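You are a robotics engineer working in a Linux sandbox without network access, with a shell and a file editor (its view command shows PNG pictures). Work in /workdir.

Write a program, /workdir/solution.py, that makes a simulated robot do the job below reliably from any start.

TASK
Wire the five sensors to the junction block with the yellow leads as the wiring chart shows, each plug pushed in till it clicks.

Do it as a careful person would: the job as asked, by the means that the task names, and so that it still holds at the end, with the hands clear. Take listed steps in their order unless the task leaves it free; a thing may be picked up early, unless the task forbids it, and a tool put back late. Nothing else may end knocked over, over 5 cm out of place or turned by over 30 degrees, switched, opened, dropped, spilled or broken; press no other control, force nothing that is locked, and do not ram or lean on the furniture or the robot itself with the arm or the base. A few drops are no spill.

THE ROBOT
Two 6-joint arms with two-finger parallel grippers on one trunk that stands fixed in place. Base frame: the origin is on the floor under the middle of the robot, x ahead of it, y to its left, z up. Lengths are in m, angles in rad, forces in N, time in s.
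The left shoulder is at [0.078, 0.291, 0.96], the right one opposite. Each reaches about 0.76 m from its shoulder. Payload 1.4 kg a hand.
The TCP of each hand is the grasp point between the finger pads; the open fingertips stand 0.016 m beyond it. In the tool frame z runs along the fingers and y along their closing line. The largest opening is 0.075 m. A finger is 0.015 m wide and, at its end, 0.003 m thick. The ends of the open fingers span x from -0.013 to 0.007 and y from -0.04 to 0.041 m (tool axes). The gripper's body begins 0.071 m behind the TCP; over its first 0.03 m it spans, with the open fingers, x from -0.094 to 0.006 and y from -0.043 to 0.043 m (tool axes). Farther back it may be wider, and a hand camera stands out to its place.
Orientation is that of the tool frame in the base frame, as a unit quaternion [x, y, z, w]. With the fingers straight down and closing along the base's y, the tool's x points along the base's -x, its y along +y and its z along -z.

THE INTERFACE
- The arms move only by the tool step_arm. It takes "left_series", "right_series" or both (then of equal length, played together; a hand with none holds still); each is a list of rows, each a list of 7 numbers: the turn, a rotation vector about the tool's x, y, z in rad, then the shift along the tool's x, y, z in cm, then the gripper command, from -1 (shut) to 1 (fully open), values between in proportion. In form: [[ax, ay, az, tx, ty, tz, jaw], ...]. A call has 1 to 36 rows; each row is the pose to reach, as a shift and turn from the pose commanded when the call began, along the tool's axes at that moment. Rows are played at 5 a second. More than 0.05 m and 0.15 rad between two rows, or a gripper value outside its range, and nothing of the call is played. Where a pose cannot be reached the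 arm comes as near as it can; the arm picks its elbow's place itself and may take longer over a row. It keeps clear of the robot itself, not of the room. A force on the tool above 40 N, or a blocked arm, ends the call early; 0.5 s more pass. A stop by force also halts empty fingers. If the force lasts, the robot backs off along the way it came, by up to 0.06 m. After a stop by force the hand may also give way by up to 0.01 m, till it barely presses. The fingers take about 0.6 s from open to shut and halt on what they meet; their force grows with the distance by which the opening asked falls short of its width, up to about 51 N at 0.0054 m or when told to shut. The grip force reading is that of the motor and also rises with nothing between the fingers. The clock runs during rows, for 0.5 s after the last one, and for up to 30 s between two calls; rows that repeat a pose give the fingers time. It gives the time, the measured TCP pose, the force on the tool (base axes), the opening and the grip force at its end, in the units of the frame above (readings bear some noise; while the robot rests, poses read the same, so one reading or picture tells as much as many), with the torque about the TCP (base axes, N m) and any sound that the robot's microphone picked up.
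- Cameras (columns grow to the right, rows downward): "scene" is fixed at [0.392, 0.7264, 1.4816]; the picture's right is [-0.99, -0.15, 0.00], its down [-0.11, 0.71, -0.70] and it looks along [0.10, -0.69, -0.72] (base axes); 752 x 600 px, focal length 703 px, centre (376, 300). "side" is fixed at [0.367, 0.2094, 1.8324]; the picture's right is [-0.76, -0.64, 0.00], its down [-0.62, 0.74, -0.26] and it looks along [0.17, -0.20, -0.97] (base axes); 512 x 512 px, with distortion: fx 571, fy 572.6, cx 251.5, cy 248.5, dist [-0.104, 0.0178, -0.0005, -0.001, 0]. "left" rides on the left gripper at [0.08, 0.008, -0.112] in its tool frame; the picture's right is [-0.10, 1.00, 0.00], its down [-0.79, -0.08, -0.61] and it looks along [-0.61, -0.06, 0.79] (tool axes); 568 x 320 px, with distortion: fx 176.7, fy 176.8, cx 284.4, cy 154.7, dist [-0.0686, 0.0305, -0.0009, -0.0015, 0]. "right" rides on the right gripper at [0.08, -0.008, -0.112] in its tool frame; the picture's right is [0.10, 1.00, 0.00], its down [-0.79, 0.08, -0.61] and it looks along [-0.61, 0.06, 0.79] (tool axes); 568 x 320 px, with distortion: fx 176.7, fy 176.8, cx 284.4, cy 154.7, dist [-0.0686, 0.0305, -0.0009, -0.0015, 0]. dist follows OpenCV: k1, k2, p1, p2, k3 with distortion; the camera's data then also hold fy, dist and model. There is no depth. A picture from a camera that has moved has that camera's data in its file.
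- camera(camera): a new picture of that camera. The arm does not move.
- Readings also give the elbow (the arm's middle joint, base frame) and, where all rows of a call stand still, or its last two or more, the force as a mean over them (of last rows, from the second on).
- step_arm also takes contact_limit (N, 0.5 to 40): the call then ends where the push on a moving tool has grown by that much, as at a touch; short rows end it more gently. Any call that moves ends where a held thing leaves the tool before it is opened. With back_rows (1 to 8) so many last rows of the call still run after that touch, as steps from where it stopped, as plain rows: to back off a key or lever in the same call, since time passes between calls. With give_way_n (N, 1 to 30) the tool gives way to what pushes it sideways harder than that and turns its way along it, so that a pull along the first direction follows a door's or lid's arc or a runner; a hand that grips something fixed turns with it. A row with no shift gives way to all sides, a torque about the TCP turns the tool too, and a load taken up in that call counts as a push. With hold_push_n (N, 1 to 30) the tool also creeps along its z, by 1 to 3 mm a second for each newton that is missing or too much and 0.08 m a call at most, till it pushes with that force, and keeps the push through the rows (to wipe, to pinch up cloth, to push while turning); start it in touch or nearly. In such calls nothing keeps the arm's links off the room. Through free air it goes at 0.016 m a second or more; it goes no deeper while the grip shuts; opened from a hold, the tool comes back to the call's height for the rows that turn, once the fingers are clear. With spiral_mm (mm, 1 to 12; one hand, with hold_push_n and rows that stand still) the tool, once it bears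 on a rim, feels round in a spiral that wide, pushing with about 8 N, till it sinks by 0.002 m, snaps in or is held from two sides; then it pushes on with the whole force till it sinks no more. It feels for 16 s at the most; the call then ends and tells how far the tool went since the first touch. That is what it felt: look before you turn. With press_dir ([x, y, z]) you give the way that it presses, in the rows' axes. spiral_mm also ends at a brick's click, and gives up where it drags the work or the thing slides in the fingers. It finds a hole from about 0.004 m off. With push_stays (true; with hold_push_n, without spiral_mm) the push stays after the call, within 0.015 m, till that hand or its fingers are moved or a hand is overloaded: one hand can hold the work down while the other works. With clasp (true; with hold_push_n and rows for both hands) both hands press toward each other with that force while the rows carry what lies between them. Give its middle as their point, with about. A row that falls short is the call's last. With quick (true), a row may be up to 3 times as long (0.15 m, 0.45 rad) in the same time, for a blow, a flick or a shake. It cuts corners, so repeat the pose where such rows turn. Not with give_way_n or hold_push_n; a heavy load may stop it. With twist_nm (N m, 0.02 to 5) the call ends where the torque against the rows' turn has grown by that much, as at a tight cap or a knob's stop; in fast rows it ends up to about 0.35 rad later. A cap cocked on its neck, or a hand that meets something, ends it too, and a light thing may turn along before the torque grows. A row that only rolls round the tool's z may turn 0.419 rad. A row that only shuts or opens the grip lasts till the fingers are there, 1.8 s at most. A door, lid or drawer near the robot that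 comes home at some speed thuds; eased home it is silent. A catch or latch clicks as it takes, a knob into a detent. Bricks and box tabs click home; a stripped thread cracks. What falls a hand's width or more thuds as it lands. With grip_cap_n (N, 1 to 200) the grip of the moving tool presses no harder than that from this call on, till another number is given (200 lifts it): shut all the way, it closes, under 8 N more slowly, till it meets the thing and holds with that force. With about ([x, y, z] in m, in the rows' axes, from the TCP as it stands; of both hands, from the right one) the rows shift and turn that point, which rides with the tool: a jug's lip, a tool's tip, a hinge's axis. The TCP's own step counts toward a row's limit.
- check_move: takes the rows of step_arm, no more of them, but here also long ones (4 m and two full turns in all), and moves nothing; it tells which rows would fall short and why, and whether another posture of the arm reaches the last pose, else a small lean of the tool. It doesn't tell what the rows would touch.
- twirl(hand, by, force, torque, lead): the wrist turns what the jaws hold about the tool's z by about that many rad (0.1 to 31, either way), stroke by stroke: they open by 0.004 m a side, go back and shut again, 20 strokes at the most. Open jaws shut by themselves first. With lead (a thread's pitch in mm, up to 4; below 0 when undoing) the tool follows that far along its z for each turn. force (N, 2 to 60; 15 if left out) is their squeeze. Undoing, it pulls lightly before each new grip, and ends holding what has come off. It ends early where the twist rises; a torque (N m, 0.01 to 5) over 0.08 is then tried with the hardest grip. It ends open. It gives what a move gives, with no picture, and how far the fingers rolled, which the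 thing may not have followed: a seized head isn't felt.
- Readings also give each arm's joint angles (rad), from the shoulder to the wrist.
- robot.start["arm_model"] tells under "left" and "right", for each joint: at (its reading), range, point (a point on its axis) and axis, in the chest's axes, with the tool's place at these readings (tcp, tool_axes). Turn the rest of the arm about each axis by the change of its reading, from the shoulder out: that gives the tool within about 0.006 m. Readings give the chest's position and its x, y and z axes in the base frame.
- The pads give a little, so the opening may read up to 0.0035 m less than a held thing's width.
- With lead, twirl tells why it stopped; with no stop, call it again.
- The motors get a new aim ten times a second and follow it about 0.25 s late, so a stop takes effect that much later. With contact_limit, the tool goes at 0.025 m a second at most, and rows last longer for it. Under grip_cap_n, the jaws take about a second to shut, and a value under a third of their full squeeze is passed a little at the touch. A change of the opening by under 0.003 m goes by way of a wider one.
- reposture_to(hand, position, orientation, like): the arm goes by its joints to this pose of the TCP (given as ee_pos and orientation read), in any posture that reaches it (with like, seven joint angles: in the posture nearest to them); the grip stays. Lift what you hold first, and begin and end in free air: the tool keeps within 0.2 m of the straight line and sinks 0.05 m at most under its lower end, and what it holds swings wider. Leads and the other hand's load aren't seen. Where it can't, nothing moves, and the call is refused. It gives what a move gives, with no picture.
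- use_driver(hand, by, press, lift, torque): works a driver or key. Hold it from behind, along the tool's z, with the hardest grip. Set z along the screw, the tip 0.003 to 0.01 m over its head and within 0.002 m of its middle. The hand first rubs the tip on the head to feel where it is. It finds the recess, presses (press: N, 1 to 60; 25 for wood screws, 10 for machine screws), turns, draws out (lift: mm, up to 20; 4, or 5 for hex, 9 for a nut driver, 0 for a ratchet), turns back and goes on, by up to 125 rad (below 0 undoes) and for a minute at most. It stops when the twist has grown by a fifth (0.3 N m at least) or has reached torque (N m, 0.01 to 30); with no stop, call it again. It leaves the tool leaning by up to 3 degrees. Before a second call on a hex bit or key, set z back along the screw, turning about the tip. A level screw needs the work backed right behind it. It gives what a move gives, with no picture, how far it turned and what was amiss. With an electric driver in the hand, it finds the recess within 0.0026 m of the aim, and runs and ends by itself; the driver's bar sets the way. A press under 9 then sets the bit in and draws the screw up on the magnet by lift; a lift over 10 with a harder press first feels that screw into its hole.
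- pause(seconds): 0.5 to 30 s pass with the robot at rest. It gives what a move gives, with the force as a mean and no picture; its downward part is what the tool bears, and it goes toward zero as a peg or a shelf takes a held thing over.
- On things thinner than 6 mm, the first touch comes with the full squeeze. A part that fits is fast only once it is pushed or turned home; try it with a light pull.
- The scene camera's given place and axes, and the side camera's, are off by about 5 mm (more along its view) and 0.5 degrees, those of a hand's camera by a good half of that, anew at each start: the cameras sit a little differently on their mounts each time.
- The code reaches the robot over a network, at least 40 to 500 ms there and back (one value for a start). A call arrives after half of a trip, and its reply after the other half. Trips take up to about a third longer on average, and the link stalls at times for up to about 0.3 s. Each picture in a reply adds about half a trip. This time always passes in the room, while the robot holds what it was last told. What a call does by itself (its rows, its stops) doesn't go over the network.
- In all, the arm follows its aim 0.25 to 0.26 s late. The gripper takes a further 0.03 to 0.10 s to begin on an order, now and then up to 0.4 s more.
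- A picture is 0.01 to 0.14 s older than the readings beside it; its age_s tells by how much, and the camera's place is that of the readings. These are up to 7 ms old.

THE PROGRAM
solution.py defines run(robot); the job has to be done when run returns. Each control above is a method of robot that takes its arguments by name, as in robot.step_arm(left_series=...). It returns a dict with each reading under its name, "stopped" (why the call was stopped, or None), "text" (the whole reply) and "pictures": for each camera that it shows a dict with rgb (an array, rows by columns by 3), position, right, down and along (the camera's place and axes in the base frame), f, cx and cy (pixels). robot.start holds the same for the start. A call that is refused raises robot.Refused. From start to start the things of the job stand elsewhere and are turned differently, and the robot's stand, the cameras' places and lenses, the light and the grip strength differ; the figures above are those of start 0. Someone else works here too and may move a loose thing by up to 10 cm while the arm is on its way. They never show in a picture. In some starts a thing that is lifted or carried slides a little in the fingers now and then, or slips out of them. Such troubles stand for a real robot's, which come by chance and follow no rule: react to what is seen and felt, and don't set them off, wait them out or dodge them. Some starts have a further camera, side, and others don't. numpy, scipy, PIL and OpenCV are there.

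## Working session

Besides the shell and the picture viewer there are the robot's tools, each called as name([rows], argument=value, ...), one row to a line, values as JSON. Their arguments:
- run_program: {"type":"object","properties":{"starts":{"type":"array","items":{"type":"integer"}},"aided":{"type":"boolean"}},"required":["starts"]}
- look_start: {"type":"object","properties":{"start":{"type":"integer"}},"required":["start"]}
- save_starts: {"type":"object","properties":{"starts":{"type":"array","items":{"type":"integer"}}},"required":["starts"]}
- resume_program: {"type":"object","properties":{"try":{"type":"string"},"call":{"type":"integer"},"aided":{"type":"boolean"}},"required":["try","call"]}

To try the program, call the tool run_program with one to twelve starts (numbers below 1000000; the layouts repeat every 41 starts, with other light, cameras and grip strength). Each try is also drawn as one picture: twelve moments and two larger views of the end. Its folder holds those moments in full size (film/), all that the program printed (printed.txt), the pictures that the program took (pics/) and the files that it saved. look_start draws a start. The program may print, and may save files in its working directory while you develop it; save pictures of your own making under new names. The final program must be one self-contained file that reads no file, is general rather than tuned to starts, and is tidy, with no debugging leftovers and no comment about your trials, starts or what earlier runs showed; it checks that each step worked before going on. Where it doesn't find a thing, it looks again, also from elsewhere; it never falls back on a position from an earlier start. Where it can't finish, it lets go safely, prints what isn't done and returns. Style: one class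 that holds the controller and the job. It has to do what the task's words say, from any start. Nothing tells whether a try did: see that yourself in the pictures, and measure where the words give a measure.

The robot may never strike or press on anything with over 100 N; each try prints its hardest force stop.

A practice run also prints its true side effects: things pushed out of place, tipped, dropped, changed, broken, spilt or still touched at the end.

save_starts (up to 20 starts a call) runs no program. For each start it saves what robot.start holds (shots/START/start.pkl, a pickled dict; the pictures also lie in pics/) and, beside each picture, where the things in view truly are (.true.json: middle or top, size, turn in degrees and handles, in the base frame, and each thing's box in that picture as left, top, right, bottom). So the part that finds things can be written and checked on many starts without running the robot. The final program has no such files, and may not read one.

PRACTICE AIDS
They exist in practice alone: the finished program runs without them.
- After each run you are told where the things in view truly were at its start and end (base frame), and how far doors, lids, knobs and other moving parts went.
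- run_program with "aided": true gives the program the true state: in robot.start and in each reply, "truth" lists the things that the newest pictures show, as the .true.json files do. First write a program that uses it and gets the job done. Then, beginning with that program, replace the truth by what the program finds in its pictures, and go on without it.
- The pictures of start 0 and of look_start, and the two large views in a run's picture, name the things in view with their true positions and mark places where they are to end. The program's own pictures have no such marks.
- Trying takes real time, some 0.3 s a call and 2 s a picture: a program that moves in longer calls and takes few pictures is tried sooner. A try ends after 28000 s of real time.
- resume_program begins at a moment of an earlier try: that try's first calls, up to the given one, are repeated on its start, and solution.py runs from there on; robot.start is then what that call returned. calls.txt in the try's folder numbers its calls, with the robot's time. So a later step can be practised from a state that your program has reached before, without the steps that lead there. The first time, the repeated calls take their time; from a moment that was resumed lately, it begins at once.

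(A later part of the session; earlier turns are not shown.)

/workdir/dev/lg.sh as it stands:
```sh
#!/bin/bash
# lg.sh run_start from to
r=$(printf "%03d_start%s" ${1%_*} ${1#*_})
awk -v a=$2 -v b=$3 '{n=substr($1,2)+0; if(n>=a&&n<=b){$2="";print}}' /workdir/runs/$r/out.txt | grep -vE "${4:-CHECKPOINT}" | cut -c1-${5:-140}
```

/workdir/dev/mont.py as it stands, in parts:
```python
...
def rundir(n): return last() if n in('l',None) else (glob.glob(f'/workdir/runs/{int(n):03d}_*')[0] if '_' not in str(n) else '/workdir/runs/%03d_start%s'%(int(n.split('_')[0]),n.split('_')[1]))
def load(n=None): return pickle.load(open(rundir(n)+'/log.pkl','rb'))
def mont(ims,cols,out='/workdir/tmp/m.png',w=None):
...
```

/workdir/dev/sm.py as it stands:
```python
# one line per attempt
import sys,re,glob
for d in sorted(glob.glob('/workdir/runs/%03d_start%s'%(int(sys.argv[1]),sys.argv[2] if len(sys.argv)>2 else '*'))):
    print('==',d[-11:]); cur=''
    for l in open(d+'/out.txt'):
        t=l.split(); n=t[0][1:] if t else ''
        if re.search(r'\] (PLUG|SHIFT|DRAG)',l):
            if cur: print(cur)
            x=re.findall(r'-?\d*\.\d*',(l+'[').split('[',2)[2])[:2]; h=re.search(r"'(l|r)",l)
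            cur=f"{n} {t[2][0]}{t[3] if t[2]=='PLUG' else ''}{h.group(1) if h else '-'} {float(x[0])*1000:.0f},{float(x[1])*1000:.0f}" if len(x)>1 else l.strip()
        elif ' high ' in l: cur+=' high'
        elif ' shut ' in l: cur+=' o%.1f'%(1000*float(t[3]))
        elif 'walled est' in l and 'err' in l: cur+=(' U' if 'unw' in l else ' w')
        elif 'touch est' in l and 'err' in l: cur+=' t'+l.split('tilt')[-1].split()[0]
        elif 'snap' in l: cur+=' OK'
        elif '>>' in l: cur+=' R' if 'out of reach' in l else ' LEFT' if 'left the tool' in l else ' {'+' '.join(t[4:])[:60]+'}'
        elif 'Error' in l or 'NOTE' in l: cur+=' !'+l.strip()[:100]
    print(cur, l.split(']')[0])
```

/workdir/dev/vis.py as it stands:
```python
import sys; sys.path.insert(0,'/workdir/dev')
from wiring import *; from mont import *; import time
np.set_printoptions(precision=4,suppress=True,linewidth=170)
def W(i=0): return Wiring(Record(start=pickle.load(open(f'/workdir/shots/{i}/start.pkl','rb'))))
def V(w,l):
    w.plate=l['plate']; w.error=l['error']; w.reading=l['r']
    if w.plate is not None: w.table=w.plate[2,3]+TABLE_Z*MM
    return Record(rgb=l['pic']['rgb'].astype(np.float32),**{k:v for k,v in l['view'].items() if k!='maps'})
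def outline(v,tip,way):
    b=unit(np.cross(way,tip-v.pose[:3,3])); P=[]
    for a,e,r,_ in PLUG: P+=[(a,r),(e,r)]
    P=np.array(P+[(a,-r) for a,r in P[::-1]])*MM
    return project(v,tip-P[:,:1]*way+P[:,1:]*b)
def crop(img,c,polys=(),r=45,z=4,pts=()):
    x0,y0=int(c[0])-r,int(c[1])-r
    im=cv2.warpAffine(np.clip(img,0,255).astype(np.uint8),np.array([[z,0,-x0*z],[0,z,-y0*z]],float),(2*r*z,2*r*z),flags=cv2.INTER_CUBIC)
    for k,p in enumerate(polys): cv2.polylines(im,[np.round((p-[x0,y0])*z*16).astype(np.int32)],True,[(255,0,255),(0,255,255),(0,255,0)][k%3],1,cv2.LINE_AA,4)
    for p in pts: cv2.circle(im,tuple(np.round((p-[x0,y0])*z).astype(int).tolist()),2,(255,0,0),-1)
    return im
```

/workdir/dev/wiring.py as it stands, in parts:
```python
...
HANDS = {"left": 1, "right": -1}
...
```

```bash
cd /workdir && cat dev/mont.py | head -30; dev/lg.sh 28_4 312 390 "pick fit|lifted|CHECKP|False" 170; dev/lg.sh 28_18 336 372 "pick fit|lifted|CHECKP|False" 170; grep -h "cable" runs/028_start*/out.txt | awk '{print $4}' | sort | uniq -c | tr '\n' ' '; grep "cable" runs/028_start0/out.txt | head -6 | tr '\n' ' '
```

```text
import sys,pickle,cv2,numpy as np,glob
def last(): return sorted(glob.glob('/workdir/runs/*'),key=lambda s:int(s.split('/')[-1].split('_')[0]))[-1]
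def rundir(n): return last() if n in('l',None) else (glob.glob(f'/workdir/runs/{int(n):03d}_*')[0] if '_' not in str(n) else '/workdir/runs/%03d_start%s'%(int(n.split('_')[0]),n.split('_')[1]))
def load(n=None): return pickle.load(open(rundir(n)+'/log.pkl','rb'))
def mont(ims,cols,out='/workdir/tmp/m.png',w=None):
    if w: ims=[cv2.resize(i,(w,int(i.shape[0]*w/i.shape[1])),interpolation=cv2.INTER_CUBIC if w>i.shape[1] else cv2.INTER_AREA) for i in ims]
    ims=[i if i.ndim==3 else np.dstack([i]*3) for i in ims]
    W=max(i.shape[1] for i in ims); rows=[]
    for k in range(0,len(ims),cols):
        ch=ims[k:k+cols]; H=max(i.shape[0] for i in ch); r=np.zeros((H,W*cols,3),np.uint8)
        for j,i in enumerate(ch): r[:i.shape[0],j*W:j*W+i.shape[1]]=np.clip(i,0,255)
        rows.append(r)
    cv2.imwrite(out,np.vstack(rows)[...,::-1])
def lab(im,t):
    im=np.ascontiguousarray(im).copy(); cv2.putText(im,str(t),(3,13),0,0.45,(0,0,0),3); cv2.putText(im,str(t),(3,13),0,0.45,(0,255,255),1); return im
if __name__=='__main__':
    L=load(sys.argv[1]); idx=eval(sys.argv[2]) if len(sys.argv)>2 and sys.argv[2]!='all' else range(len(L))
    mont([lab(L[i]['pic']['rgb'],f"{i} {L[i]['cam']} {L[i]['tag']}") for i in idx],int(sys.argv[3]) if len(sys.argv)>3 else 3,w=int(sys.argv[4]) if len(sys.argv)>4 else None)
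[312  survey 1 sure 1s
[312  PLUG 2 [ 0.2094 0.339 -0.0255] [0.0844 0.9964 0. ] ('left', (0.0), 0.35, (-0.13))
[320  landed [-1.5 0.6 -1.5] [0.3 0.3 0.2] [-5.4 -0.7 3.8]
[321  gentle 0.0133 [ 0.4 0.1 -1.9] [ 0.4 -0.1 0.2]
[322  shut 0.0122 52.6 [ 0.5 0.3 -1.9] [ 0.4 -0.1 0.3]
[324  seen est [32.6 1.1 21.9] 72 0.31 tilt 92 err [-0.6 -2.7 0.4] tilt 90 at [207. 339. -1.]
[324  pivot plan (8, 0, 0.38) [0.15 0.2 0.16 0.1 0.1 0.17 0.17 0.06 0.01 0.01]
[334  pivot 3.2 [17.4 11.6 2.7 -0.6 -0.7] 5.0
[336  flat est [11.8 1.1 44.2] 22 0 tilt 0 err [-3.6 0.4 1.4] tilt 16 at [ 29. -186. 4.]
[339  walled est [12.9 0.5 42.8] 20 0.09 tilt 1 err [-1.6 -0.8 1. ] tilt 16 at [ 35. -186. 42.]
[339  ASIDE [ 0.11 0.2 -0.0255] 0.0122
[347  survey 1 sure 1s
[347  PLUG 2 [ 0.1237 0.2257 -0.0255] [-0.3771 0.9262 0. ] ('left', (0.0), 0.25, (0.0))
[354  landed [-1.3 0.5 0.2] [-0.2 0.2 0. ] [-0.1 0.3 2.7]
[355  gentle 0.013 [-2.1 -0.1 -1.5] [-0.1 0.4 -0.2]
[356  shut 0.0122 52.6 [-2.5 -0.1 -1.5] [-0. 0.6 -0.1]
[358  seen est [32.1 1.1 18.1] 76 0.26 tilt 91 err [ 0.9 -1.5 -0.2] tilt 90 at [123. 228. -1.]
[358  pivot plan (0, 0, 0.38) [0.01 0.11 0.23 0.09 0.09 0.16 0.16 0.07 0.02 0.01]
[368  pivot 3.2 [18.5 11.2 4.5 -0.9 -1.4] 5.2
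[370  flat est [11.4 1.1 42. ] 22 0 tilt 0 err [-2.9 1.9 0.5] tilt 11 at [30. 86. -1.]
[373  walled est [13.3 -0.2 40.8] 29 0.11 tilt 9 err [ 0.4 0.3 -0.1] tilt 12 at [37. 83. 33.]
[373  ASIDE [ 0.085 0.2 -0.0255] 0.0122
[390  survey 5 sure 3s
[390  SHIFT [ 0.0846 0.2115 -0.0255] left (yaw=(0.0), tilt=0, lean=(0.0), back=0.036, radius=0.0065, toe=-0.0, cost=(0.0)) [ 0.17 0.24 -0.0255] [0.2552 0.9669 0. ]
[336  survey 1 sure 1s
[336  PLUG 2 [ 0.1659 0.3708 -0.0255] [-0.1417 0.9899 0. ] ('left', (0.0), 0.35, (0.0))
[344  landed [-0.7 -0. -4.5] [ 0.5 0.2 -0.2] [-9.6 0.7 6.6]
[345  gentle 0.013 [-0.5 0. -4.3] [ 1.2 0.4 -0. ]
[346  shut 0.0122 52.4 [-0.7 -0.3 -4.1] [ 1.3 0.3 -0.2]
[348  seen est [32.5 0.6 21.6] 71 0.31 tilt 91 err [ 0.6 -1.6 -2.3] tilt 90 at [167. 366. 4.]
[348  pivot plan (4, 0, 0.48) [0.25 0.22 0.11 0.2 0.02 0.11 0.11 0.1 0.01 0.01]
[359  pivot 3.8 [14.4 9.8 4.9 2.7 -0.3 -0.2] 5.8
[361  flat est [15.1 0.6 41.8] 28 0 tilt 0 err [-1.1 2.3 1.4] tilt 14 at [ 30. -82. -4.]
[364  walled est [17.6 0.3 38.2] 29 0.14 tilt 2 err [-0.8 -0.4 1.8] tilt 14 at [ 37. -85. 33.]
[364  ASIDE [ 0.14 0.32 -0.0255] 0.0122
[371  survey 1 sure 1s
[371  PLUG 2 [ 0.131 0.3166 -0.0255] [-0.7973 0.6036 0. ] ('left', (0.0), 0.25, (0.0))
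     45 0.0       1 0.0004       3 0.0036       1 0.0039       2 0.004       1 0.0042 [511 931s] cable 0.0 [528 975s] cable 0.0 [555 1047s] cable 0.0 [583 1122s] cable 0.0 [608 1193s] cable 0.0 [635 1264s] cable 0.0 
```

```bash
cd /workdir && cat > dev/t20.py <<'E'
import sys,re; sys.path.insert(0,'/workdir/dev')
from vis import *
ims=[]
for r,k in (('28_0',5),('28_18',3),('28_15',2),('28_17',2)):
    L=load(r); N=[(int(l.split()[0][1:]),l.split()[3]) for l in open(rundir(r)+'/out.txt') if '] cable' in l][:k]
    for n,o in N:
        i=[j for j,l in enumerate(L) if int(l['tag'].split()[0])==n+1][0]
        ims+=[lab(crop(L[j]['pic']['rgb'],(285,110),r=100,z=1),f'{r} {n} {o}') for j in(i-1,i)]
mont(ims,8,w=230)
E
python dev/t20.py
```

```text
(no output)
```

View /workdir/tmp/m.png

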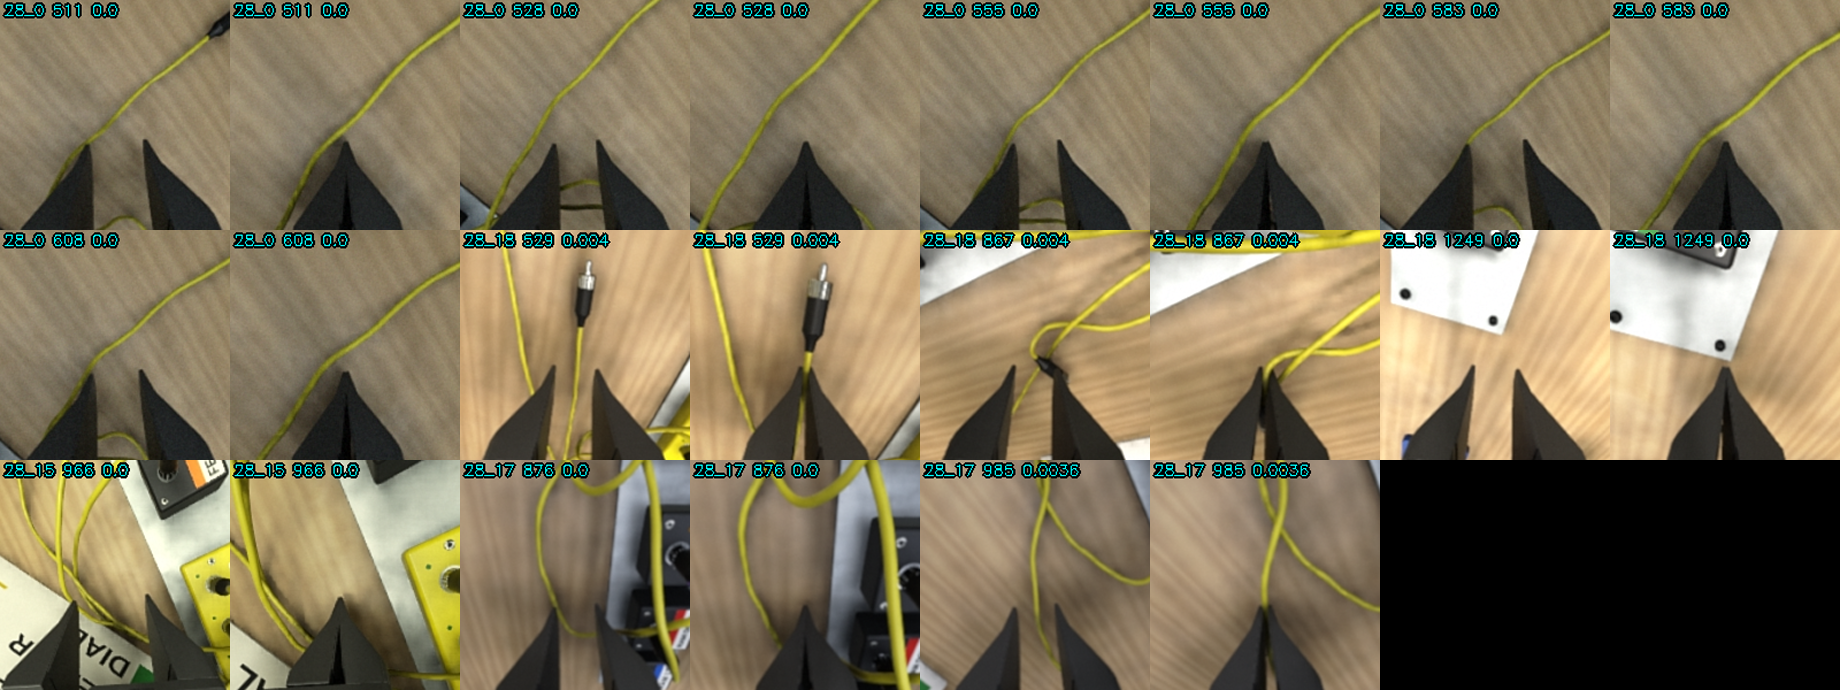

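```bash
cd /workdir && cat > dev/t21.py <<'E'
import sys,re,glob,numpy as np
R=[]
for d in sorted(sum([glob.glob('/workdir/runs/%03d_start*'%int(a)) for a in sys.argv[1:]],[])):
    for l in open(d+'/out.txt'):
        if ('walled est' in l or 'again est' in l) and 'err' in l:
            V=[np.array(x.split(),float) for x in re.findall(r'\[([-\d. ]+)\]',l)]
            t=l.split(']')[2].split(); m=float(t[1]); R.append(('again' in l,m,abs(V[1][0]),abs(V[1][1]),abs(V[1][2]),abs(float(t[3])-float(l.split('tilt')[-1].split()[0]))))
R=np.array(R)
for k in(0,1):
  for a,b in((0,.1),(.1,.12),(.12,.145),(.145,.18),(.18,.22),(.22,1)):
    s=R[(R[:,0]==k)&(R[:,1]>=a)&(R[:,1]<b)]
    if len(s): print(k,a,b,len(s),np.round(np.median(s[:,2:],0),1),np.round(np.percentile(s[:,2:],90,axis=0),1))
E
python dev/t21.py 26 27 28; python dev/sm.py 28 15 | cut -c1-110 | tail -n +7| paste - - | column -t -s$'\t' | cut -c1-200;  python dev/sm.py 28 17 | cut -c1-110 | paste - - | column -t -s$'\t' | cut -c1-200; for s in 14 8 10 16 1 2; do python dev/sm.py 28 $s | grep -v -E " w t[0-9]+ OK" | cut -c1-90 | tr '\n' ';'; echo; done
```

```text
0 0 0.1 11 [ 0.6  0.5  2.4 11. ] [ 1.6  1.5  3.4 17. ]
0 0.1 0.12 15 [0.5 0.1 1.9 7. ] [ 1.7  0.8  4.7 18.2]
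0 0.12 0.145 26 [0.4 0.4 1.5 7. ] [ 1.8  0.8  3.  15.5]
0 0.145 0.18 26 [0.5 0.4 1.  2. ] [ 1.2  0.7  3.2 12.5]
0 0.18 0.22 75 [0.5 0.2 0.7 1. ] [1.  0.6 2.1 9. ]
0 0.22 1 77 [0.5 0.2 0.8 2. ] [1.1 0.6 2.3 6. ]
1 0 0.1 1 [ 2.9  1.5  1.7 25. ] [ 2.9  1.5  1.7 25. ]
1 0.12 0.145 1 [ 2.4  0.9  5.1 15. ] [ 2.4  0.9  5.1 15. ]
1 0.145 0.18 3 [0.8 1.1 1.1 1. ] [ 1.7  1.4  3.6 10.6]
1 0.18 0.22 16 [1.  0.8 1.8 2.5] [ 2.1  1.4  3.4 12.5]
1 0.22 1 210 [0.5 0.4 0.9 1. ] [1.4 0.8 2.6 6. ]
== 028_start14;310 S- 253,175 o13.0;329 P2l 86,97 o12.0 {heard: pop} w ![387 690s] survey 5 UNSURE NOTE WRONGMATE 264,292 0 ma;387 S- 264,292 o13.0 ![416 762s] survey 5 UNSURE 317,-230:m0.59l1 single margin 2 NOTE WRO;538 P9r 185,-268;554 P9r 185,-268;572 S- 186,-269 o12.5;673 S- 278,-116 o12.0;745 P5l -94,95 ![751 1406s] survey 1 sure margin 21 NOTE WRONGMATE 0,42 21 0s;751 P5l -95,95 ![767 1448s] survey 5 sure margin 22 NOTE WRONGMATE 0,42 22 2s;767 S- -95,95 o12.0 {heard: pop} ![783 1485s] survey 1 UNSURE NOTE WRONGMATE 73,195 0 marg;793 P7l 73,195 o12.5 LEFT ![828 1581s] survey 1 UNSURE NOTE WRONGMATE 99,310 0 margin 0 ma;
== /028_start8;73 P7l 81,365 o12.4 w t4 t4 OK;138 P4l 158,188 o12.4 w t1 R OK;287 P6l 143,283 o12.4 w t7 t7 OK;457 P1r 250,-360 o12.4 w;495 P1r 168,-374 o12.6 w;543 S- 93,-369 o13.1;562 S- 169,-368 o13.1;581 P1r 109,-364 o12.9 w t13 t15 t19 t23;769 S- 303,161 o12.9;
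== 028_start10;237 S- 241,-336 o12.2;256 P3r 106,-328 o12.6 w;293 S- 76,-302 o12.2;420 P2l 204,279 o12.6 w;456 S- 120,384 o12.6;525 S- 166,-113 o12.9;
== 028_start16;23 P0r 140,-420 o12.4 w t10 R OK;319 P2l 166,369 high o8.0;338 P2l 169,373 o12.4 w;386 S- 104,372 o12.2;448 P9r 244,-205;456 P9r 243,-205;474 S- 241,-205 o13.1;538 P1r 304,-237;544 P1r 304,-238;560 S- 303,-236 o12.9;581 P1r 140,-253 o12.4 w t4 R OK;
== /028_start1;24 P0l 88,-220 o12.4 w;68 P0l 69,112 o13.2 LEFT;117 S- 41,28 o13.1;237 S- 89,167 o12.4;303 S- 173,37 o12.4;482 P2l 157,405 o12.3 w t1 t1 OK;
== /028_start2;24 P0r 70,-216 o12.6 w t8 t2 OK;450 P1r 136,-214 o12.6 w;491 P1r 110,-201 o12.9 w;536 S- 165,-216 high o12.9;bash: column: command not found
bash: column: command not found
```

```bash
cd /workdir && for s in 15 17; do python dev/sm.py 28 $s | sed 's/ ![^!]*//g' | cut -c1-90 | tr '\n' ';'; echo; done; grep -B3 "heard: pop" runs/028_start{4,14,15,17,18}/out.txt | cut -c10-190; cat > dev/t22.py <<'E'
import sys,re; sys.path.insert(0,'/workdir/dev')
from vis import *
ims=[]
for r in sys.argv[1:]:
    r,k=r.split(':'); L=load(r); n=[int(l.split()[0][1:]) for l in open(rundir(r)+'/out.txt') if 'heard: pop' in l][int(k)]
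    t=lambda l:int(l['tag'].split()[0])
    S=[l for l in L if l['cam']=='scene']; H=[l for l in L if l['cam'] in HANDS]
    for l in ([l for l in S if t(l)<n][-1],[l for l in H if t(l)<n][-1],[l for l in H if t(l)>n][0],[l for l in S if t(l)>n][0]):
        im=l['pic']['rgb']; ims.append(lab(im[70:530,80:700] if l['cam']=='scene' else im,f"{r} {l['tag']} pop {n}"))
mont(ims,4,w=490)
E
python dev/t22.py 28_14:0 28_4:0 28_14:1
```

```text
== 028_start15;24 P0r 55,-219 o12.2 w t1 OK;72 P7l 89,245 high o13.1 LEFT;109 P7r 120,-7 high o12.5 w t10 OK;163 P4l 124,394 o12.5 w t1 OK;212 P8r 64,-177 o12.5 w t5 OK;271 P3r 142,-157 o12.5 w;312 P3r 104,-177 o12.5 w t12 OK;364 P6l 73,354 o12.5 w t5 OK;417 S- 222,151 o12.8;437 S- 98,125 o12.5;454 P2l 97,169 o12.8 w t10 OK;514 P9r 223,-296;523 P9r 222,-296;540 S- 223,-301 o12.2;565 P9r 135,-360 o12.5 w t6 OK;620 S- 75,-237 o12.5;653 P1l 41,62 {stopped in row 28 (left hand): the force on the tool passed };668 P1r 132,-287 o12.8 w;718 S- 126,-326 o12.5;750 P1r 71,-278 o12.5;784 P1r 130,-326 o12.5;817 S- 74,-294 o13.1;849 P1r 71,-290 o13.1;883 P1r 90,-331 o13.1 w;934 S- 136,-354;953 D- 81,-15 high;983 P5l 146,148 o12.2;1016 P5l 111,201 {the left forearm leant on something, up to 6 N} {the left forearm leant ;1052 S- 91,198 o12.5 {heard: pop};1082 S- 113,350 o13.1;1110 S- 125,300 o12.5;1130 P6l 110,360 o12.5 w t2 OK;1176 P1r 108,-250 o12.5 w;1228 P1r 136,-245 o12.5 w t9 t10 OK;1315 P5l 101,221 o12.2 {heard: pop};1357 P5l 75,299 o12.5 w t4 OK;1408 S- 225,308 o12.5;1430 P6l 108,318 o12.5 w t3 OK [1483 2788s;
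== 028_start17;30 P0r 98,-190 high o12.8 w t2 OK;83 P7l 130,381 high o12.2 w t1 OK;132 P4l 126,270 high o12.4 w t2 OK;179 P8r 138,-296 o12.2 w t1 OK;226 P3l 76,-272 o12.2 w t2 OK;280 P6l 200,245 high o12.4 w t9 t10 t12 t8 OK;395 P2l 188,350 o12.0 w;432 P2l 142,342 high o12.4 w;481 S- 115,338 o12.4;498 P2l 138,365 o12.4 w;533 P2l 86,348 o12.4 w t3 OK;585 P9r 138,-191 o12.4 w t1 OK;630 P1r 319,-361 o12.4 w;666 P1r 165,-370 o12.4 w;713 S- 102,-376 o12.0;731 P1r 83,-321 o12.4 w;767 P1r 134,-338 o12.4 w;811 S- 75,-343 o12.4;828 P1r 148,-360 o13.2 LEFT;869 D- 33,16;892 S- 212,190 o12.0;914 P5l 166,203 o12.4 w t6 R OK;978 D- 31,5;993 P1l 65,102 o12.6 w;1027 P1l 143,83 o13.0 w;1069 S- 122,93 o13.2;1085 P1l 171,84 o13.2 LEFT;1116 P1r 38,-54;1130 S- 77,-60 high o12.8;1149 P1r 112,-71 o12.4 w;1185 P1r 86,-99 o12.4 w;1229 S- 116,-105 o12.4;1248 P1l 173,-74 o12.4 w;1281 P1l 144,-34 o13.2 w;1328 S- 172,-73 o12.4;1345 P1l 139,-37 o12.4 w;1380 P1r 165,-68 o12.4 w t1 OK [1430 2662s;
start4/out.txt-[750 1460s] lifted est [29.7 -0.  17.9] 76 0 tilt 89 err [ 2.8 -2.  -1.6] tilt 99 at [ 65. -19.   3.]
start4/out.txt-[751 1460s] seen est [30.1 -0.9 13.2] 85 0.18 tilt 99 err [ 2.1  0.1 -1.7] tilt 99 at [ 65. -19.   3.]
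start4/out.txt-[751 1460s] pivot plan (7, 0, 0.38) [0.24 0.13 0.22 0.11 0.09 0.16 0.2  0.08 0.13 0.01]
start4/out.txt:[753 1463s]    >> step_arm heard: pop

start4/out.txt-[1437 2964s] pivot 3.8 [16.5  9.   3.   0.7  0.9  0.5] 4.9
start4/out.txt-[1439 2966s] flat est [17.5  0.7 37.5] 34 0 tilt 0 err [-0.7  2.1  2.4] tilt 16 at [31.  1. -2.]
start4/out.txt-[1442 2970s] walled est [19.7  0.4 35.7] 36 0.14 tilt 2 err [-1.3 -0.5  2.5] tilt 17 at [38. -0. 35.]
start4/out.txt:[1443 2970s]    >> step_arm heard: pop

start14/out.txt-[340 584s] lifted est [31.4  0.  18.3] 76 0 tilt 90 err [ 2.8 -2.5  1.8] tilt 87 at [ 83. 111.   1.]
start14/out.txt-[341 584s] seen est [34.3 -0.9 18.9] 76 0.14 tilt 90 err [ 0.3 -1.6  0. ] tilt 87 at [ 83. 111.   1.]
start14/out.txt-[341 584s] pivot plan (8, 0, 0.6) [0.22 0.26 0.24 0.21 0.15 0.02 0.03 0.06 0.04 0.02]
start14/out.txt:[343 587s]    >> step_arm heard: pop

start14/out.txt-[773 1461s] landed [-0.5 -0.7 -0.5] [ 0.3  0.1 -0.1] [0.5 1.3 5.2]
start14/out.txt-[774 1463s] gentle 0.0127 [-0.4  0.1 -0.3] [ 0.2  0.2 -0.1]
start14/out.txt-[775 1464s] shut 0.012 58.0 [-0.6  0.2 -0.3] [ 0.2  0.2 -0.1]
start14/out.txt:[777 1466s]    >> step_arm heard: pop

start15/out.txt-[1060 2021s] landed [-1.2 -0.2 -1.6] [ 0.3  0.3 -0.1] [-2.1  0.5  4.4]
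start15/out.txt-[1061 2024s] gentle 0.0131 [-2.3 -0.2 -1.4] [0.3 0.5 0.3]
start15/out.txt-[1062 2025s] shut 0.0125 36.6 [-2.6 -0.3 -1.5] [0.5 0.5 0.3]
start15/out.txt:[1069 2034s]    >> step_arm heard: pop

start15/out.txt-[1335 2539s] pivot 2.0 [17.9 -1.1 -2.2] 4.0
start15/out.txt-[1337 2541s] flat est [12.5  0.6 44.8] 22 0 tilt 3 
start15/out.txt-[1339 2544s] ASIDE [ 0.085   0.32   -0.0255] 0.0029
start15/out.txt:[1345 2556s]    >> step_arm heard: pop
```

View /workdir/tmp/m.png

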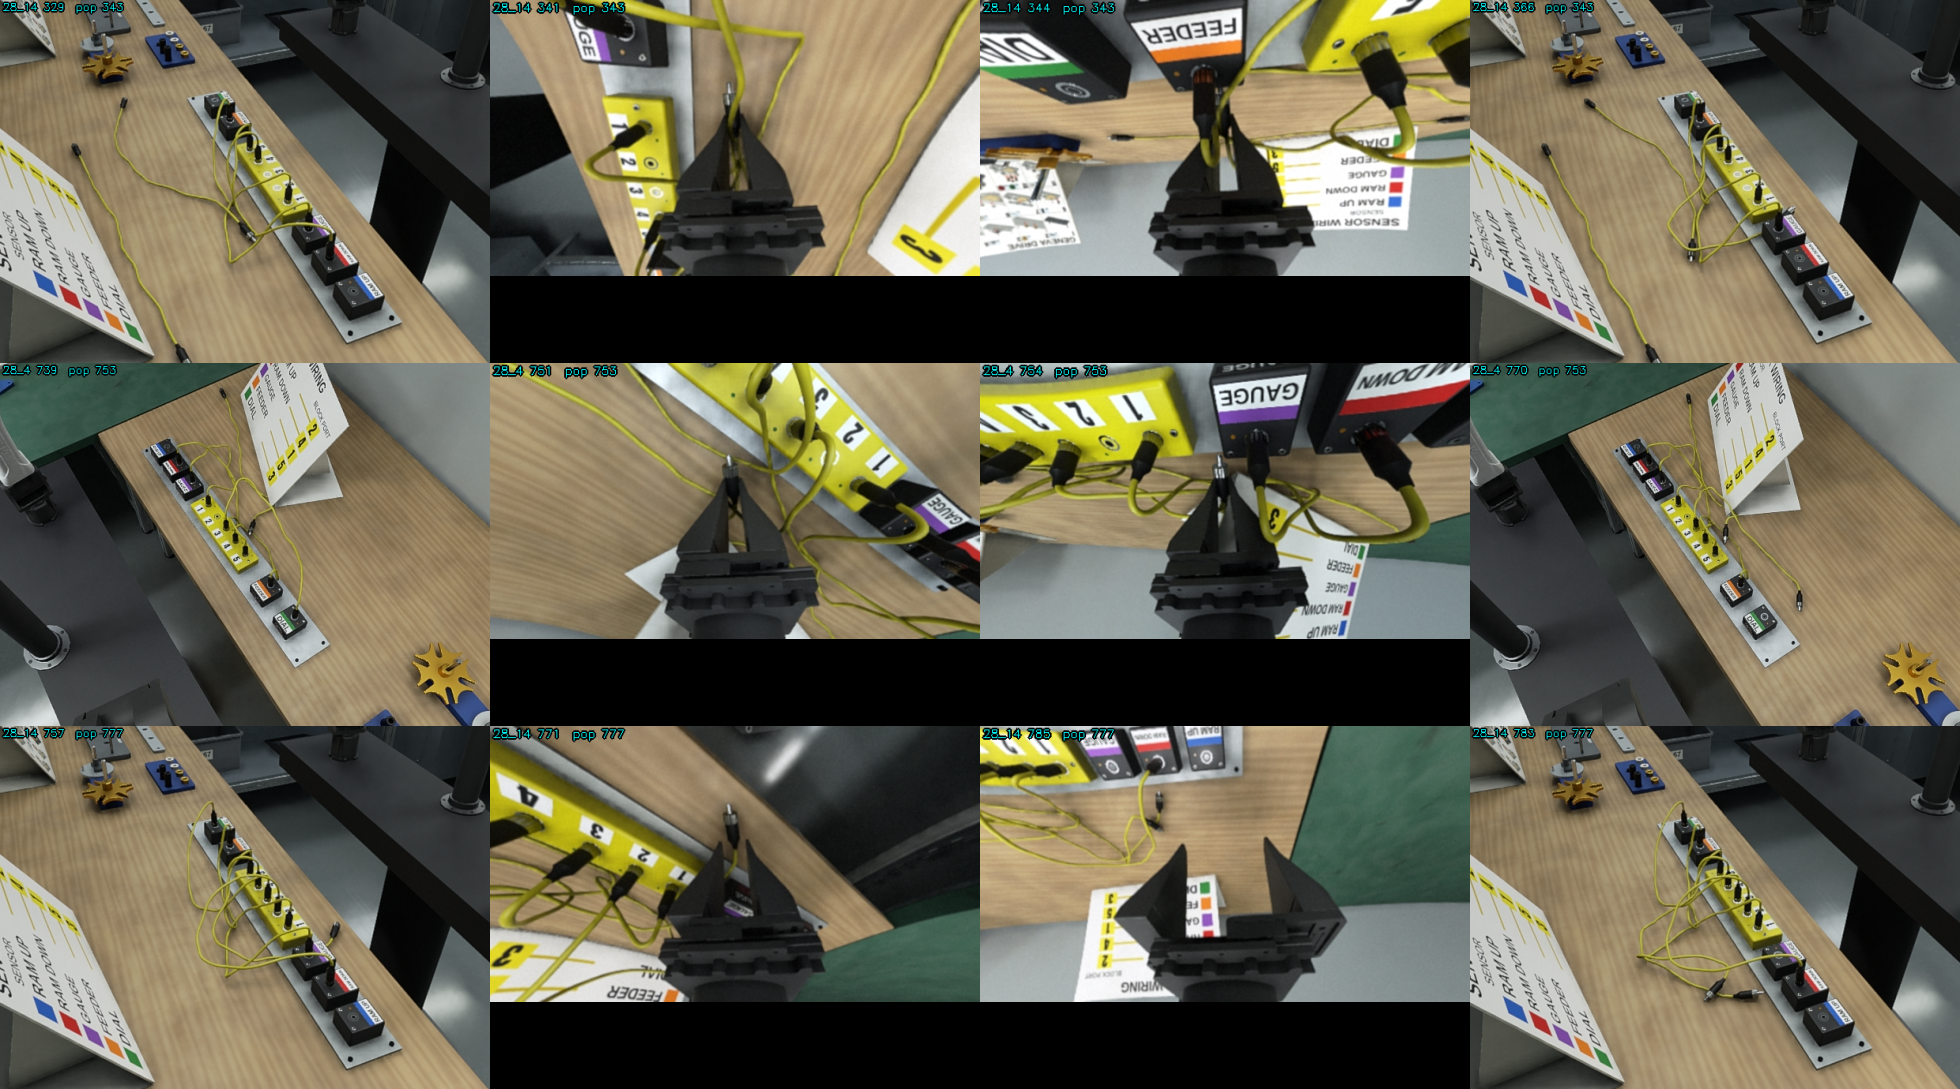

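```bash
cd /workdir && dev/lg.sh 28_15 653 667 "lifted|CHECKP|False" 170; dev/lg.sh 28_15 514 524 "CHECKP" 150; dev/lg.sh 28_16 538 545 "CHECKP" 150; dev/lg.sh 28_14 538 545 "CHECKP" 150; grep -h "chart" runs/028_start*/out.txt | cut -c1-70; grep -h "out of reach" runs/028_start*/out.txt | cut -c1-200 | head -3; cat > dev/t23.py <<'E'
import sys,re,glob,numpy as np
# firm opening against the outcome of the pivot
R=[]
for d in sorted(sum([glob.glob('/workdir/runs/%03d_start*'%int(a)) for a in sys.argv[1:]],[])):
    for l in open(d+'/out.txt'):
        V=[np.array(x.split(),float) for x in re.findall(r'\[([-\d. ]+)\]',l)]
        if 'PLUG' in l: lean=abs(float(re.findall(r'-?\d+\.\d+',l)[-1]))
        if ' gentle 0' in l: g=float(l.split()[3])
        if 'seen est' in l and 'err' in l:
            a=np.radians(float(l.split(']')[2].split()[0])); c=V[0]-22.5*np.array([np.sin(a),0,np.cos(a)])+V[1]; z=c[2]-c[0]/np.tan(a)
        if re.search(r'\] pivot \d',l): R.append([g*1000,lean,z,1])
        if 'walled est' in l: R[-1][3]=0
R=np.array(R)
for a,b in((0,13.05),(13.05,13.35),(13.35,13.55),(13.55,20)):
    s=R[(R[:,0]>a)&(R[:,0]<=b)]; print(a,b,len(s),'slips',s[:,3].sum(),'leans',[int((s[:,1]==k).sum()) for k in(0,.13,.26)],'z',np.round(s[:,2].mean(),1),np.round(s[s[:,3]>0,2],1))
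E
python dev/t23.py 26 27 28; python - <<'E'
import sys; sys.path.insert(0,'/workdir/dev')
from vis import *
ims=[]
for r,sel in (('28_4',[0,5,-1]),('28_15',[0,16,17])):
    L=[l for l in load(r) if l['cam']=='scene']
    ims+=[lab(L[i]['pic']['rgb'],r+' '+L[i]['tag']) for i in sel]
mont(ims,3,w=600)
E
```

```text
[653  survey 6 UNSURE 41,62:m0.50l2 single FALSE 41,62 5s
[653  PLUG 1 [ 0.041 0.062 -0.0255] [-0.9728 -0.2316 0. ] ('left', (0.0), 0.12, (0.0))
[654  >> step_arm stopped in row 28 (left hand): the force on the tool passed its limit at 40 N (the readings are from after the stop); the commanded pose is now the meas
[658  survey 2 UNSURE 134,-285:m0.63l4 single 3s
[514  survey 2 sure margin 15 2s
[514  PLUG 9 [ 0.2228 -0.2958 -0.0255] [ 0.396 -0.9183 0. ] ('right', (0.0), 0.35, (0.0))
[517  look right False [22. 40.] [-0. -0. 0.] [-0. 0. -0.]
[517  pick fit [ 0.2248 -0.2991 -0.0255] [ 0.3815 -0.9244 0. ] 0.4589
[519  look right False [28. 41.] [-0. -0. 0.] [-0. 0. -0.]
[519  pick fit [ 0.2249 -0.2986 -0.0255] [ 0.3495 -0.9369 0. ] 0.4956
[523  survey 2 sure margin 16 2s
[523  PLUG 9 [ 0.222 -0.296 -0.0255] [ 0.3932 -0.9195 0. ] ('right', (0.0), 0.35, (0.0))
[538  survey 1 sure 0s
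[538  PLUG 1 [ 0.3036 -0.2368 -0.0255] [ 0.3194 -0.9476 0. ] ('right', (0.25), 0.35, (0.26))
[541  look right False [0. 0.] [-0. -0. -0.] [-0. -0. 0.]
[541  pick fit [ 0.3027 -0.2311 -0.0255] [ 0.2515 -0.9679 0. ] 0.5965
[544  survey 1 sure 1s
[544  PLUG 1 [ 0.3039 -0.2379 -0.0255] [ 0.3235 -0.9462 0. ] ('right', (0.25), 0.35, (0.26))
[538  survey 5 UNSURE 278,-116:m0.58l2 single margin 9 3s
[538  PLUG 9 [ 0.185 -0.268 -0.0255] [ 0.1476 -0.989 0. ] ('right', (0.0), 0.35, (0.13))
[541  pick fit [ 0.1853 -0.2646 -0.0255] [ 0.0816 -0.9967 0. ] 0.6218
[544  survey 1 UNSURE 279,-116:m0.58l1 single margin 5 1s
[22 53s] chart [ 0.3244 -0.0521 -0.2162] 0.5739 [5.6062 6.799 ] [4 3 2
[22 56s] chart [0.3368 0.053  0.1063] 0.5882 [7.2717 6.8131] [4 3 2 1 
[22 51s] chart [0.2959 0.0819 0.1077] 0.5955 [7.6798 6.7319] [4 3 2 1 
[22 50s] chart [ 0.3055 -0.0213  0.0635] 0.5734 [6.3593 5.8894] [4 3 2
[22 54s] chart [0.3224 0.0695 0.1106] 0.4602 [4.1247 6.2392] [4 3 2 1 
[22 56s] chart [ 0.3131 -0.137   0.1485] 0.5431 [4.8884 5.7326] [4 3 2
[22 56s] chart [0.3115 0.0723 0.0914] 0.5248 [3.7882 5.9609] [4 3 2 1 
[29 80s] chart [ 0.3191  0.0448 -0.1936] 0.592 [4.5303 7.0711] [4 3 2 
[22 55s] chart [ 0.3036 -0.0451 -0.0833] 0.5536 [5.1952 6.1711] [4 3 2
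[22 56s] chart [ 0.3081 -0.0256 -0.1422] 0.5855 [4.6149 7.469 ] [4 3 2
[22 56s] chart [ 0.284   0.1341 -0.0225] 0.5197 [4.5251 7.6048] [4 3 2
[22 56s] chart [ 0.3252  0.0251 -0.0941] 0.5225 [5.5111 5.9807] [4 3 2
[72 130s]    >> step_arm right hand out of reach, approached as far as the arm can: row 5 (row 5: the arm would meet the robot's body; short by 0.007 m and 0.052 rad)
[632 1159s]    >> step_arm right hand out of reach, approached as far as the arm can: row 5 (row 5: the arm would meet the robot's body; short by 0.006 m and 0.052 rad)
[962 1725s]    >> step_arm left hand out of reach, approached as far as the arm can: row 4 (row 4: the arm would meet the robot's body; short by 0.004 m and 0.017 rad)
0 13.05 109 slips 3.0 leans [102, 6, 1] z 10.8 [5.8 0.8 9.2]
13.05 13.35 79 slips 1.0 leans [56, 15, 8] z 10.9 [12.4]
13.35 13.55 15 slips 3.0 leans [5, 3, 7] z 12.3 [11.6  5.1 15.4]
13.55 20 39 slips 5.0 leans [28, 2, 9] z 11.2 [ 5.1 11.8 10.4 11.2  7.8]
```

View /workdir/tmp/m.png

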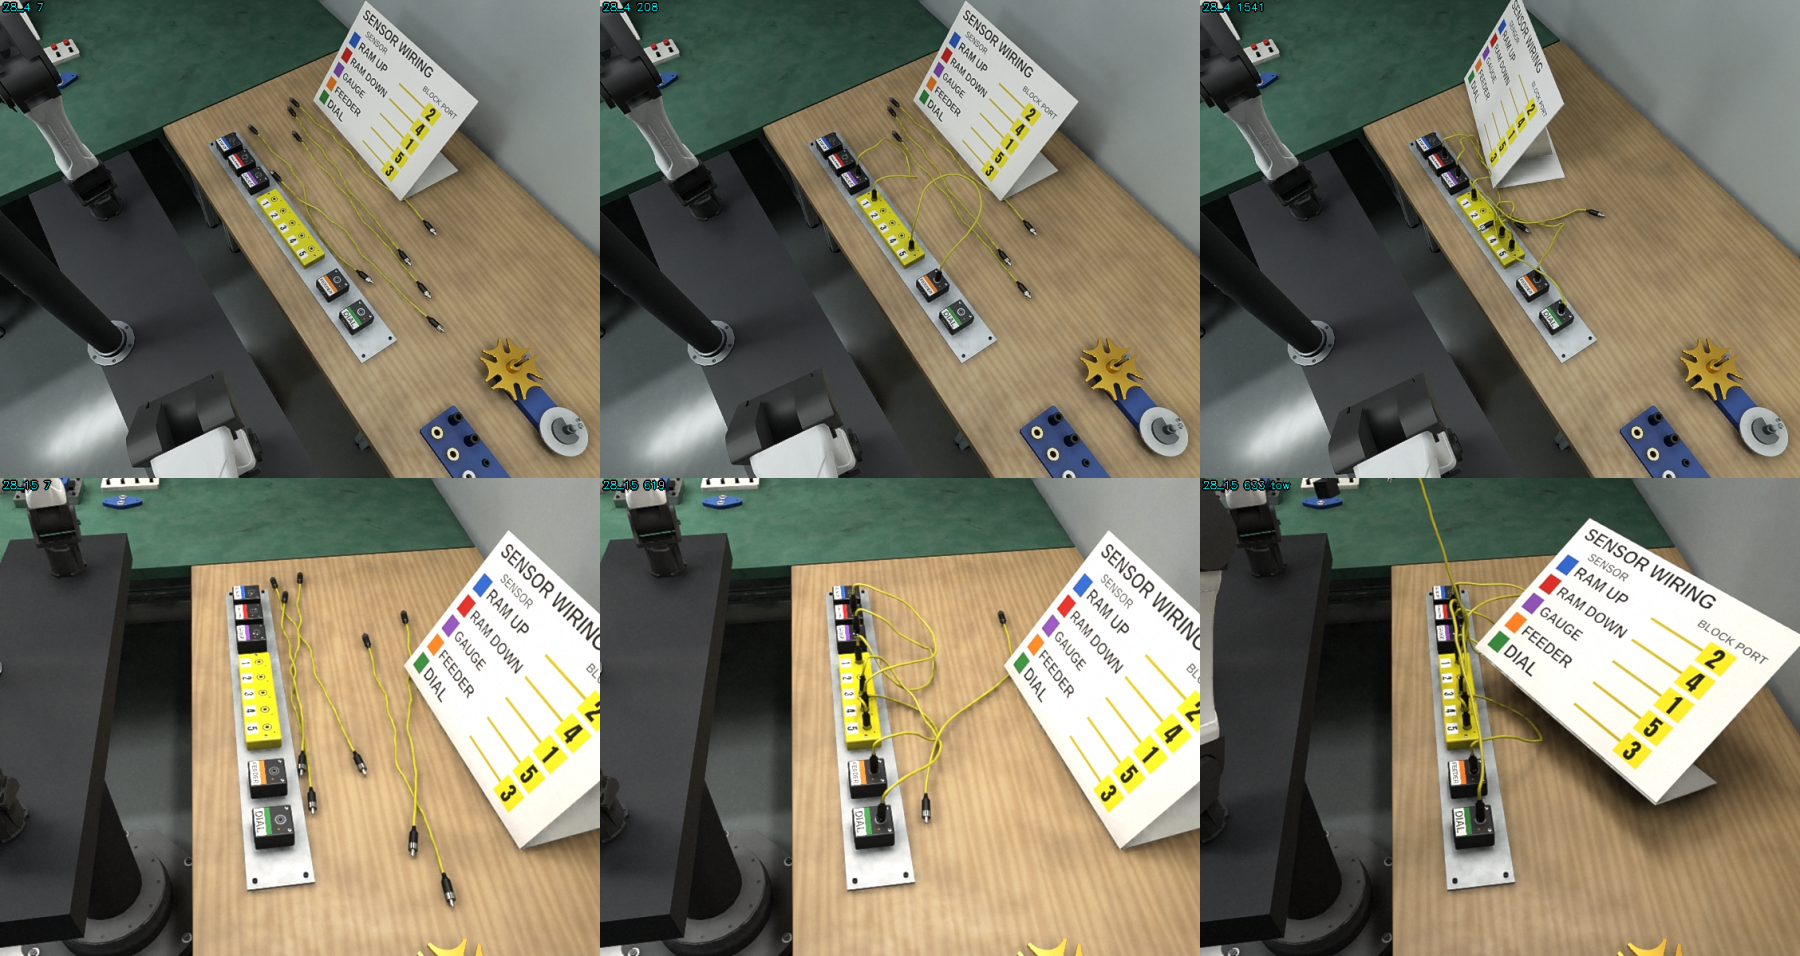

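```bash
cd /workdir && grep -E "survey|PLUG|SHIFT|ASIDE|UNSEAT|tow|pop|snap" runs/028_start14/out.txt | awk -F'[][ ]' '$2>=305 && $2<=540' | sed 's/(yaw.*cost=([0-9.]*))//' | cut -c1-150; grep -E "survey|PLUG|SHIFT|ASIDE|UNSEAT|tow|pop" runs/028_start4/out.txt | awk -F'[][ ]' '$2>=715 && $2<=812' | sed 's/(yaw.*cost=([0-9.]*))//'| cut -c1-150;  grep -E "survey|PLUG|SHIFT|DRAG|ASIDE|UNSEAT|tow|pop|thud|snap" runs/028_start18/out.txt | awk -F'[][ ]' '$2>=480 && $2<=612 || $2>=858 && $2<=890' | sed 's/(yaw.*cost=([0-9.]*))//'| cut -c1-150; cat dev/t14.py
```

```text
[305 510s]    >> step_arm heard: snap
[310 521s] survey 1 sure  1s
[310 521s] SHIFT [ 0.2527  0.1751 -0.0255] left  [ 0.085   0.08   -0.0255] [0.264  0.9645 0.    ]
[329 562s] survey 1 sure  1s
[329 562s] PLUG 2 [ 0.0855  0.0974 -0.0255] [-0.1474  0.9891  0.    ] ('left', (0.0), 0.25, (0.0))
[343 587s]    >> step_arm heard: pop
[358 610s] ASIDE [ 0.14    0.12   -0.0255] 0.012
[366 633s] UNSEATED 6
[366 633s] survey 1 UNSURE margin 0 1s
[376 660s] survey 5 UNSURE margin 0 4s
[387 690s] survey 5 UNSURE NOTE WRONGMATE 264,292 0 margin 0 3s
[387 690s] SHIFT [ 0.2644  0.2919 -0.0255] left  [ 0.17    0.28   -0.0255] [0.264  0.9645 0.    ]
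[406 734s] survey 1 UNSURE margin 0 1s
[416 762s] survey 5 UNSURE 317,-230:m0.59l1 single margin 2 NOTE WRONGMATE 0,-42 2 3s
[416 762s] PLUG 6 [ 0.1646  0.2863 -0.0255] [0.0865 0.9963 0.    ] ('left', (0.0), 0.35, (0.0))
[459 827s]    >> step_arm heard: snap
[464 838s] survey 1 UNSURE 279,-116:m0.58l1 single 135,115:m0.39l2 1s
[474 865s] survey 5 UNSURE 277,-112:m0.58l2 single 3s
[474 865s] PLUG 2 [ 0.141   0.1247 -0.0255] [0.4484 0.8938 0.    ] ('left', (0.0), 0.35, (0.0))
[523 939s]    >> step_arm heard: snap
[528 953s] survey 1 UNSURE 278,-116:m0.58l2 single margin 9 1s
[538 980s] survey 5 UNSURE 278,-116:m0.58l2 single margin 9 3s
[538 980s] PLUG 9 [ 0.185  -0.268  -0.0255] [ 0.1476 -0.989   0.    ] ('right', (0.0), 0.35, (0.13))
[718 1396s] survey 1 sure  1s
[718 1396s] SHIFT [ 0.2848 -0.1752 -0.0255] right  [ 0.085  -0.     -0.0255] [-0.2552 -0.9669  0.    ]
[739 1439s] survey 1 sure  0s
[739 1439s] PLUG 1 [ 0.0672 -0.0151 -0.0255] [-0.7602 -0.6497  0.    ] ('left', (0.0), 0.25, (0.0))
[753 1463s]    >> step_arm heard: pop
[763 1481s] ASIDE [ 0.085  -0.04   -0.0255] 0.0122
[770 1500s] UNSEATED 9
[770 1500s] survey 1 UNSURE 106,-275:m0.51l3 single margin 1 NOTE WRONGMATE -0,0 1 1s
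[780 1528s] survey 5 UNSURE 103,-276:m0.68l2 single NOTE WRONGMATE 234,419 3 margin 3 4s
[780 1528s] SHIFT [ 0.2337  0.4188 -0.0255] left  [ 0.085   0.36   -0.0255] [-0.2625  0.9649  0.    ]
[800 1569s] survey 1 UNSURE swap 107,-274 0 margin 0 NOTE WRONGMATE -0,0 0 1s
[810 1597s] survey 5 UNSURE NOTE WRONGMATE 80,374 0 swap 64,-39 0 margin 0 3s
[810 1597s] PLUG 9 [ 0.0797  0.3739 -0.0255] [-0.8337  0.5523  0.    ] ('left', (0.0), 0.25, (0.0))
[489 958s] survey 5 sure FALSE 41,12 4s
[489 958s] PLUG 2 [ 0.0408  0.0124 -0.0255] [-0.7053 -0.7089  0.    ] ('left', (0.0), 0.35, (0.0))
[503 1004s] survey 5 sure FALSE 48,-35 5s
[503 1004s] SHIFT [ 0.0484 -0.0351 -0.0255] right  [ 0.14   -0.24   -0.0255] [ 0.0055 -1.      0.    ]
[517 1049s] survey 5 sure FALSE 39,-22 3s
[517 1049s] DRAG [ 0.1568 -0.1729 -0.0255] right  [ 0.1528 -0.1341 -0.03  ] [ 0.085 -0.24  -0.016]
[537 1098s] survey 1 UNSURE 30,3:m0.44l6 single 102,158:m0.36l1 1s
[547 1126s] survey 5 sure FALSE 32,-17 5s
[547 1126s] PLUG 9 [ 0.109  -0.1593 -0.0255] [0.4176 0.9086 0.    ] ('right', (0.25), 0.35, (0.0))
[602 1207s]    >> step_arm heard: snap
[607 1219s] survey 1 sure FALSE 52,-23 margin 21 1s
[607 1219s] PLUG 2 [ 0.052  -0.023  -0.0255] [-0.9889 -0.1488  0.    ] ('right', (0.0), 0.25, (0.0))
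[611 1234s] survey 1 sure margin 19 2s
[611 1234s] SHIFT [ 0.0602 -0.0201 -0.0255] left (yaw=(3.141592653589793), tilt=0, lean=(0.0), back=0.017, radius=0.0065, toe=-0.0, cost=(1.8369701987
[860 1789s] survey 5 sure margin 17 3s
[860 1789s] DRAG [ 0.1405 -0.1907 -0.0255] right (yaw=(3.141592653589793), tilt=0, lean=(0.0), back=0.028, radius=0.002, toe=-0.0, cost=(1.83697019872
[874 1817s]    >> step_arm heard: thud
[875 1824s] survey 1 UNSURE 126,92:m0.50l1 single margin 4 NOTE WRONGMATE 2,-275 4 1s
[885 1852s] survey 5 UNSURE NOTE WRONGMATE 124,-336 4 126,92:m0.62l1 single margin 4 2s
[885 1852s] SHIFT [ 0.1243 -0.3361 -0.0255] right (yaw=(3.141592653589793), tilt=0, lean=(0.0), back=0.017, radius=0.0065, toe=-0.0, cost=(1.836970198
# replay surveys on logged pictures
import sys; sys.path.insert(0,'/workdir/dev')
from vis import *
import lab as LB, os
os.chdir('/workdir/tmp')
for r in sys.argv[1:]:
    L=[l for l in load(r) if l['cam'] in('scene','side') and l['plate'] is not None]
    w=LB.Lab(Record(start=pickle.load(open('/workdir/shots/0/start.pkl','rb')),Refused=None)); grp=[]
    for a,b in [(7,0),(8,4),(6,3),(5,1),(9,2)]: w.wiring[a]=b; w.wiring[b]=a
    for l in L:
        v=V(w,l)
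        if v.name not in w.cameras:
            f=w.register(v,np.diag([0.008,0.008,0.012]+[0.012]*3)**2); w.cameras[v.name]=f and v.pose@nudge(f[0]); print(v.name,bool(f),np.round(v.support))
        v.pose=w.cameras[v.name]; grp.append((v,l))
        if v.name=='scene':
            new=l['seated']-w.seated; w.seated=l['seated']; w.truth=l['truth']
            if new and w.layout:
                T=[p.c for q in w.tleads() for p in q]; gone=[e for e in w.layout.ends if e.real and e.socket is None and distance(T,e.waist).min()>0.012]; s=min(new)
                if gone: min(gone,key=lambda e:e.waist[1]*SOCKETS[w.wiring[s],1] if s<5 else -e.tied).waist=w.mouth(s)
            vs=[v for v,_ in grp if v.pose is not None and (v.name=='scene' or not os.environ.get('NOSIDE'))]; t=time.time(); lay=w.layout=Wiring.sort_out(w,vs)
            print(r,l['tag'],len(w.seated),len(lay.ends),lay.sure,w.judge(lay,[l['truth'] for _,l in grp]),f'{time.time()-t:.0f}s'); grp=[]
```

```bash
cd /workdir && python - <<'E'
import sys; sys.path.insert(0,'/workdir/dev')
from vis import *
ims=[]
L=load('28_4'); t=lambda l:int(l['tag'].split()[0])
S=[l for l in L if l['cam']=='scene']
ims+=[lab(crop(l['pic']['rgb'],(485,215),r=90,z=3),'4 '+l['tag']) for l in (S[0],[l for l in S if t(l)<=718][-1])]
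ims+=[lab(crop([l for l in S if t(l)<=739][-1]['pic']['rgb'],(380,215),r=90,z=3),'4 739')]
ims+=[lab(l['pic']['rgb'],'4 '+l['tag']) for l in L if 719<=t(l)<=725][:2]
L=load('28_15')
ims+=[lab(l['pic']['rgb'],'15 '+l['tag']) for l in L if 418<=t(l)<=421][:1]
ims+=[lab(crop(l['pic']['rgb'],(520,230),r=67,z=4),'15 '+l['tag']) for l in L if l['cam']=='scene' and t(l)==619]
ims+=[lab(l['pic']['rgb'],'15 '+l['tag']) for l in L if l['cam']=='side' and 619<=t(l)<=650]
mont(ims,3,w=560)
E
```

```text
(no output)
```

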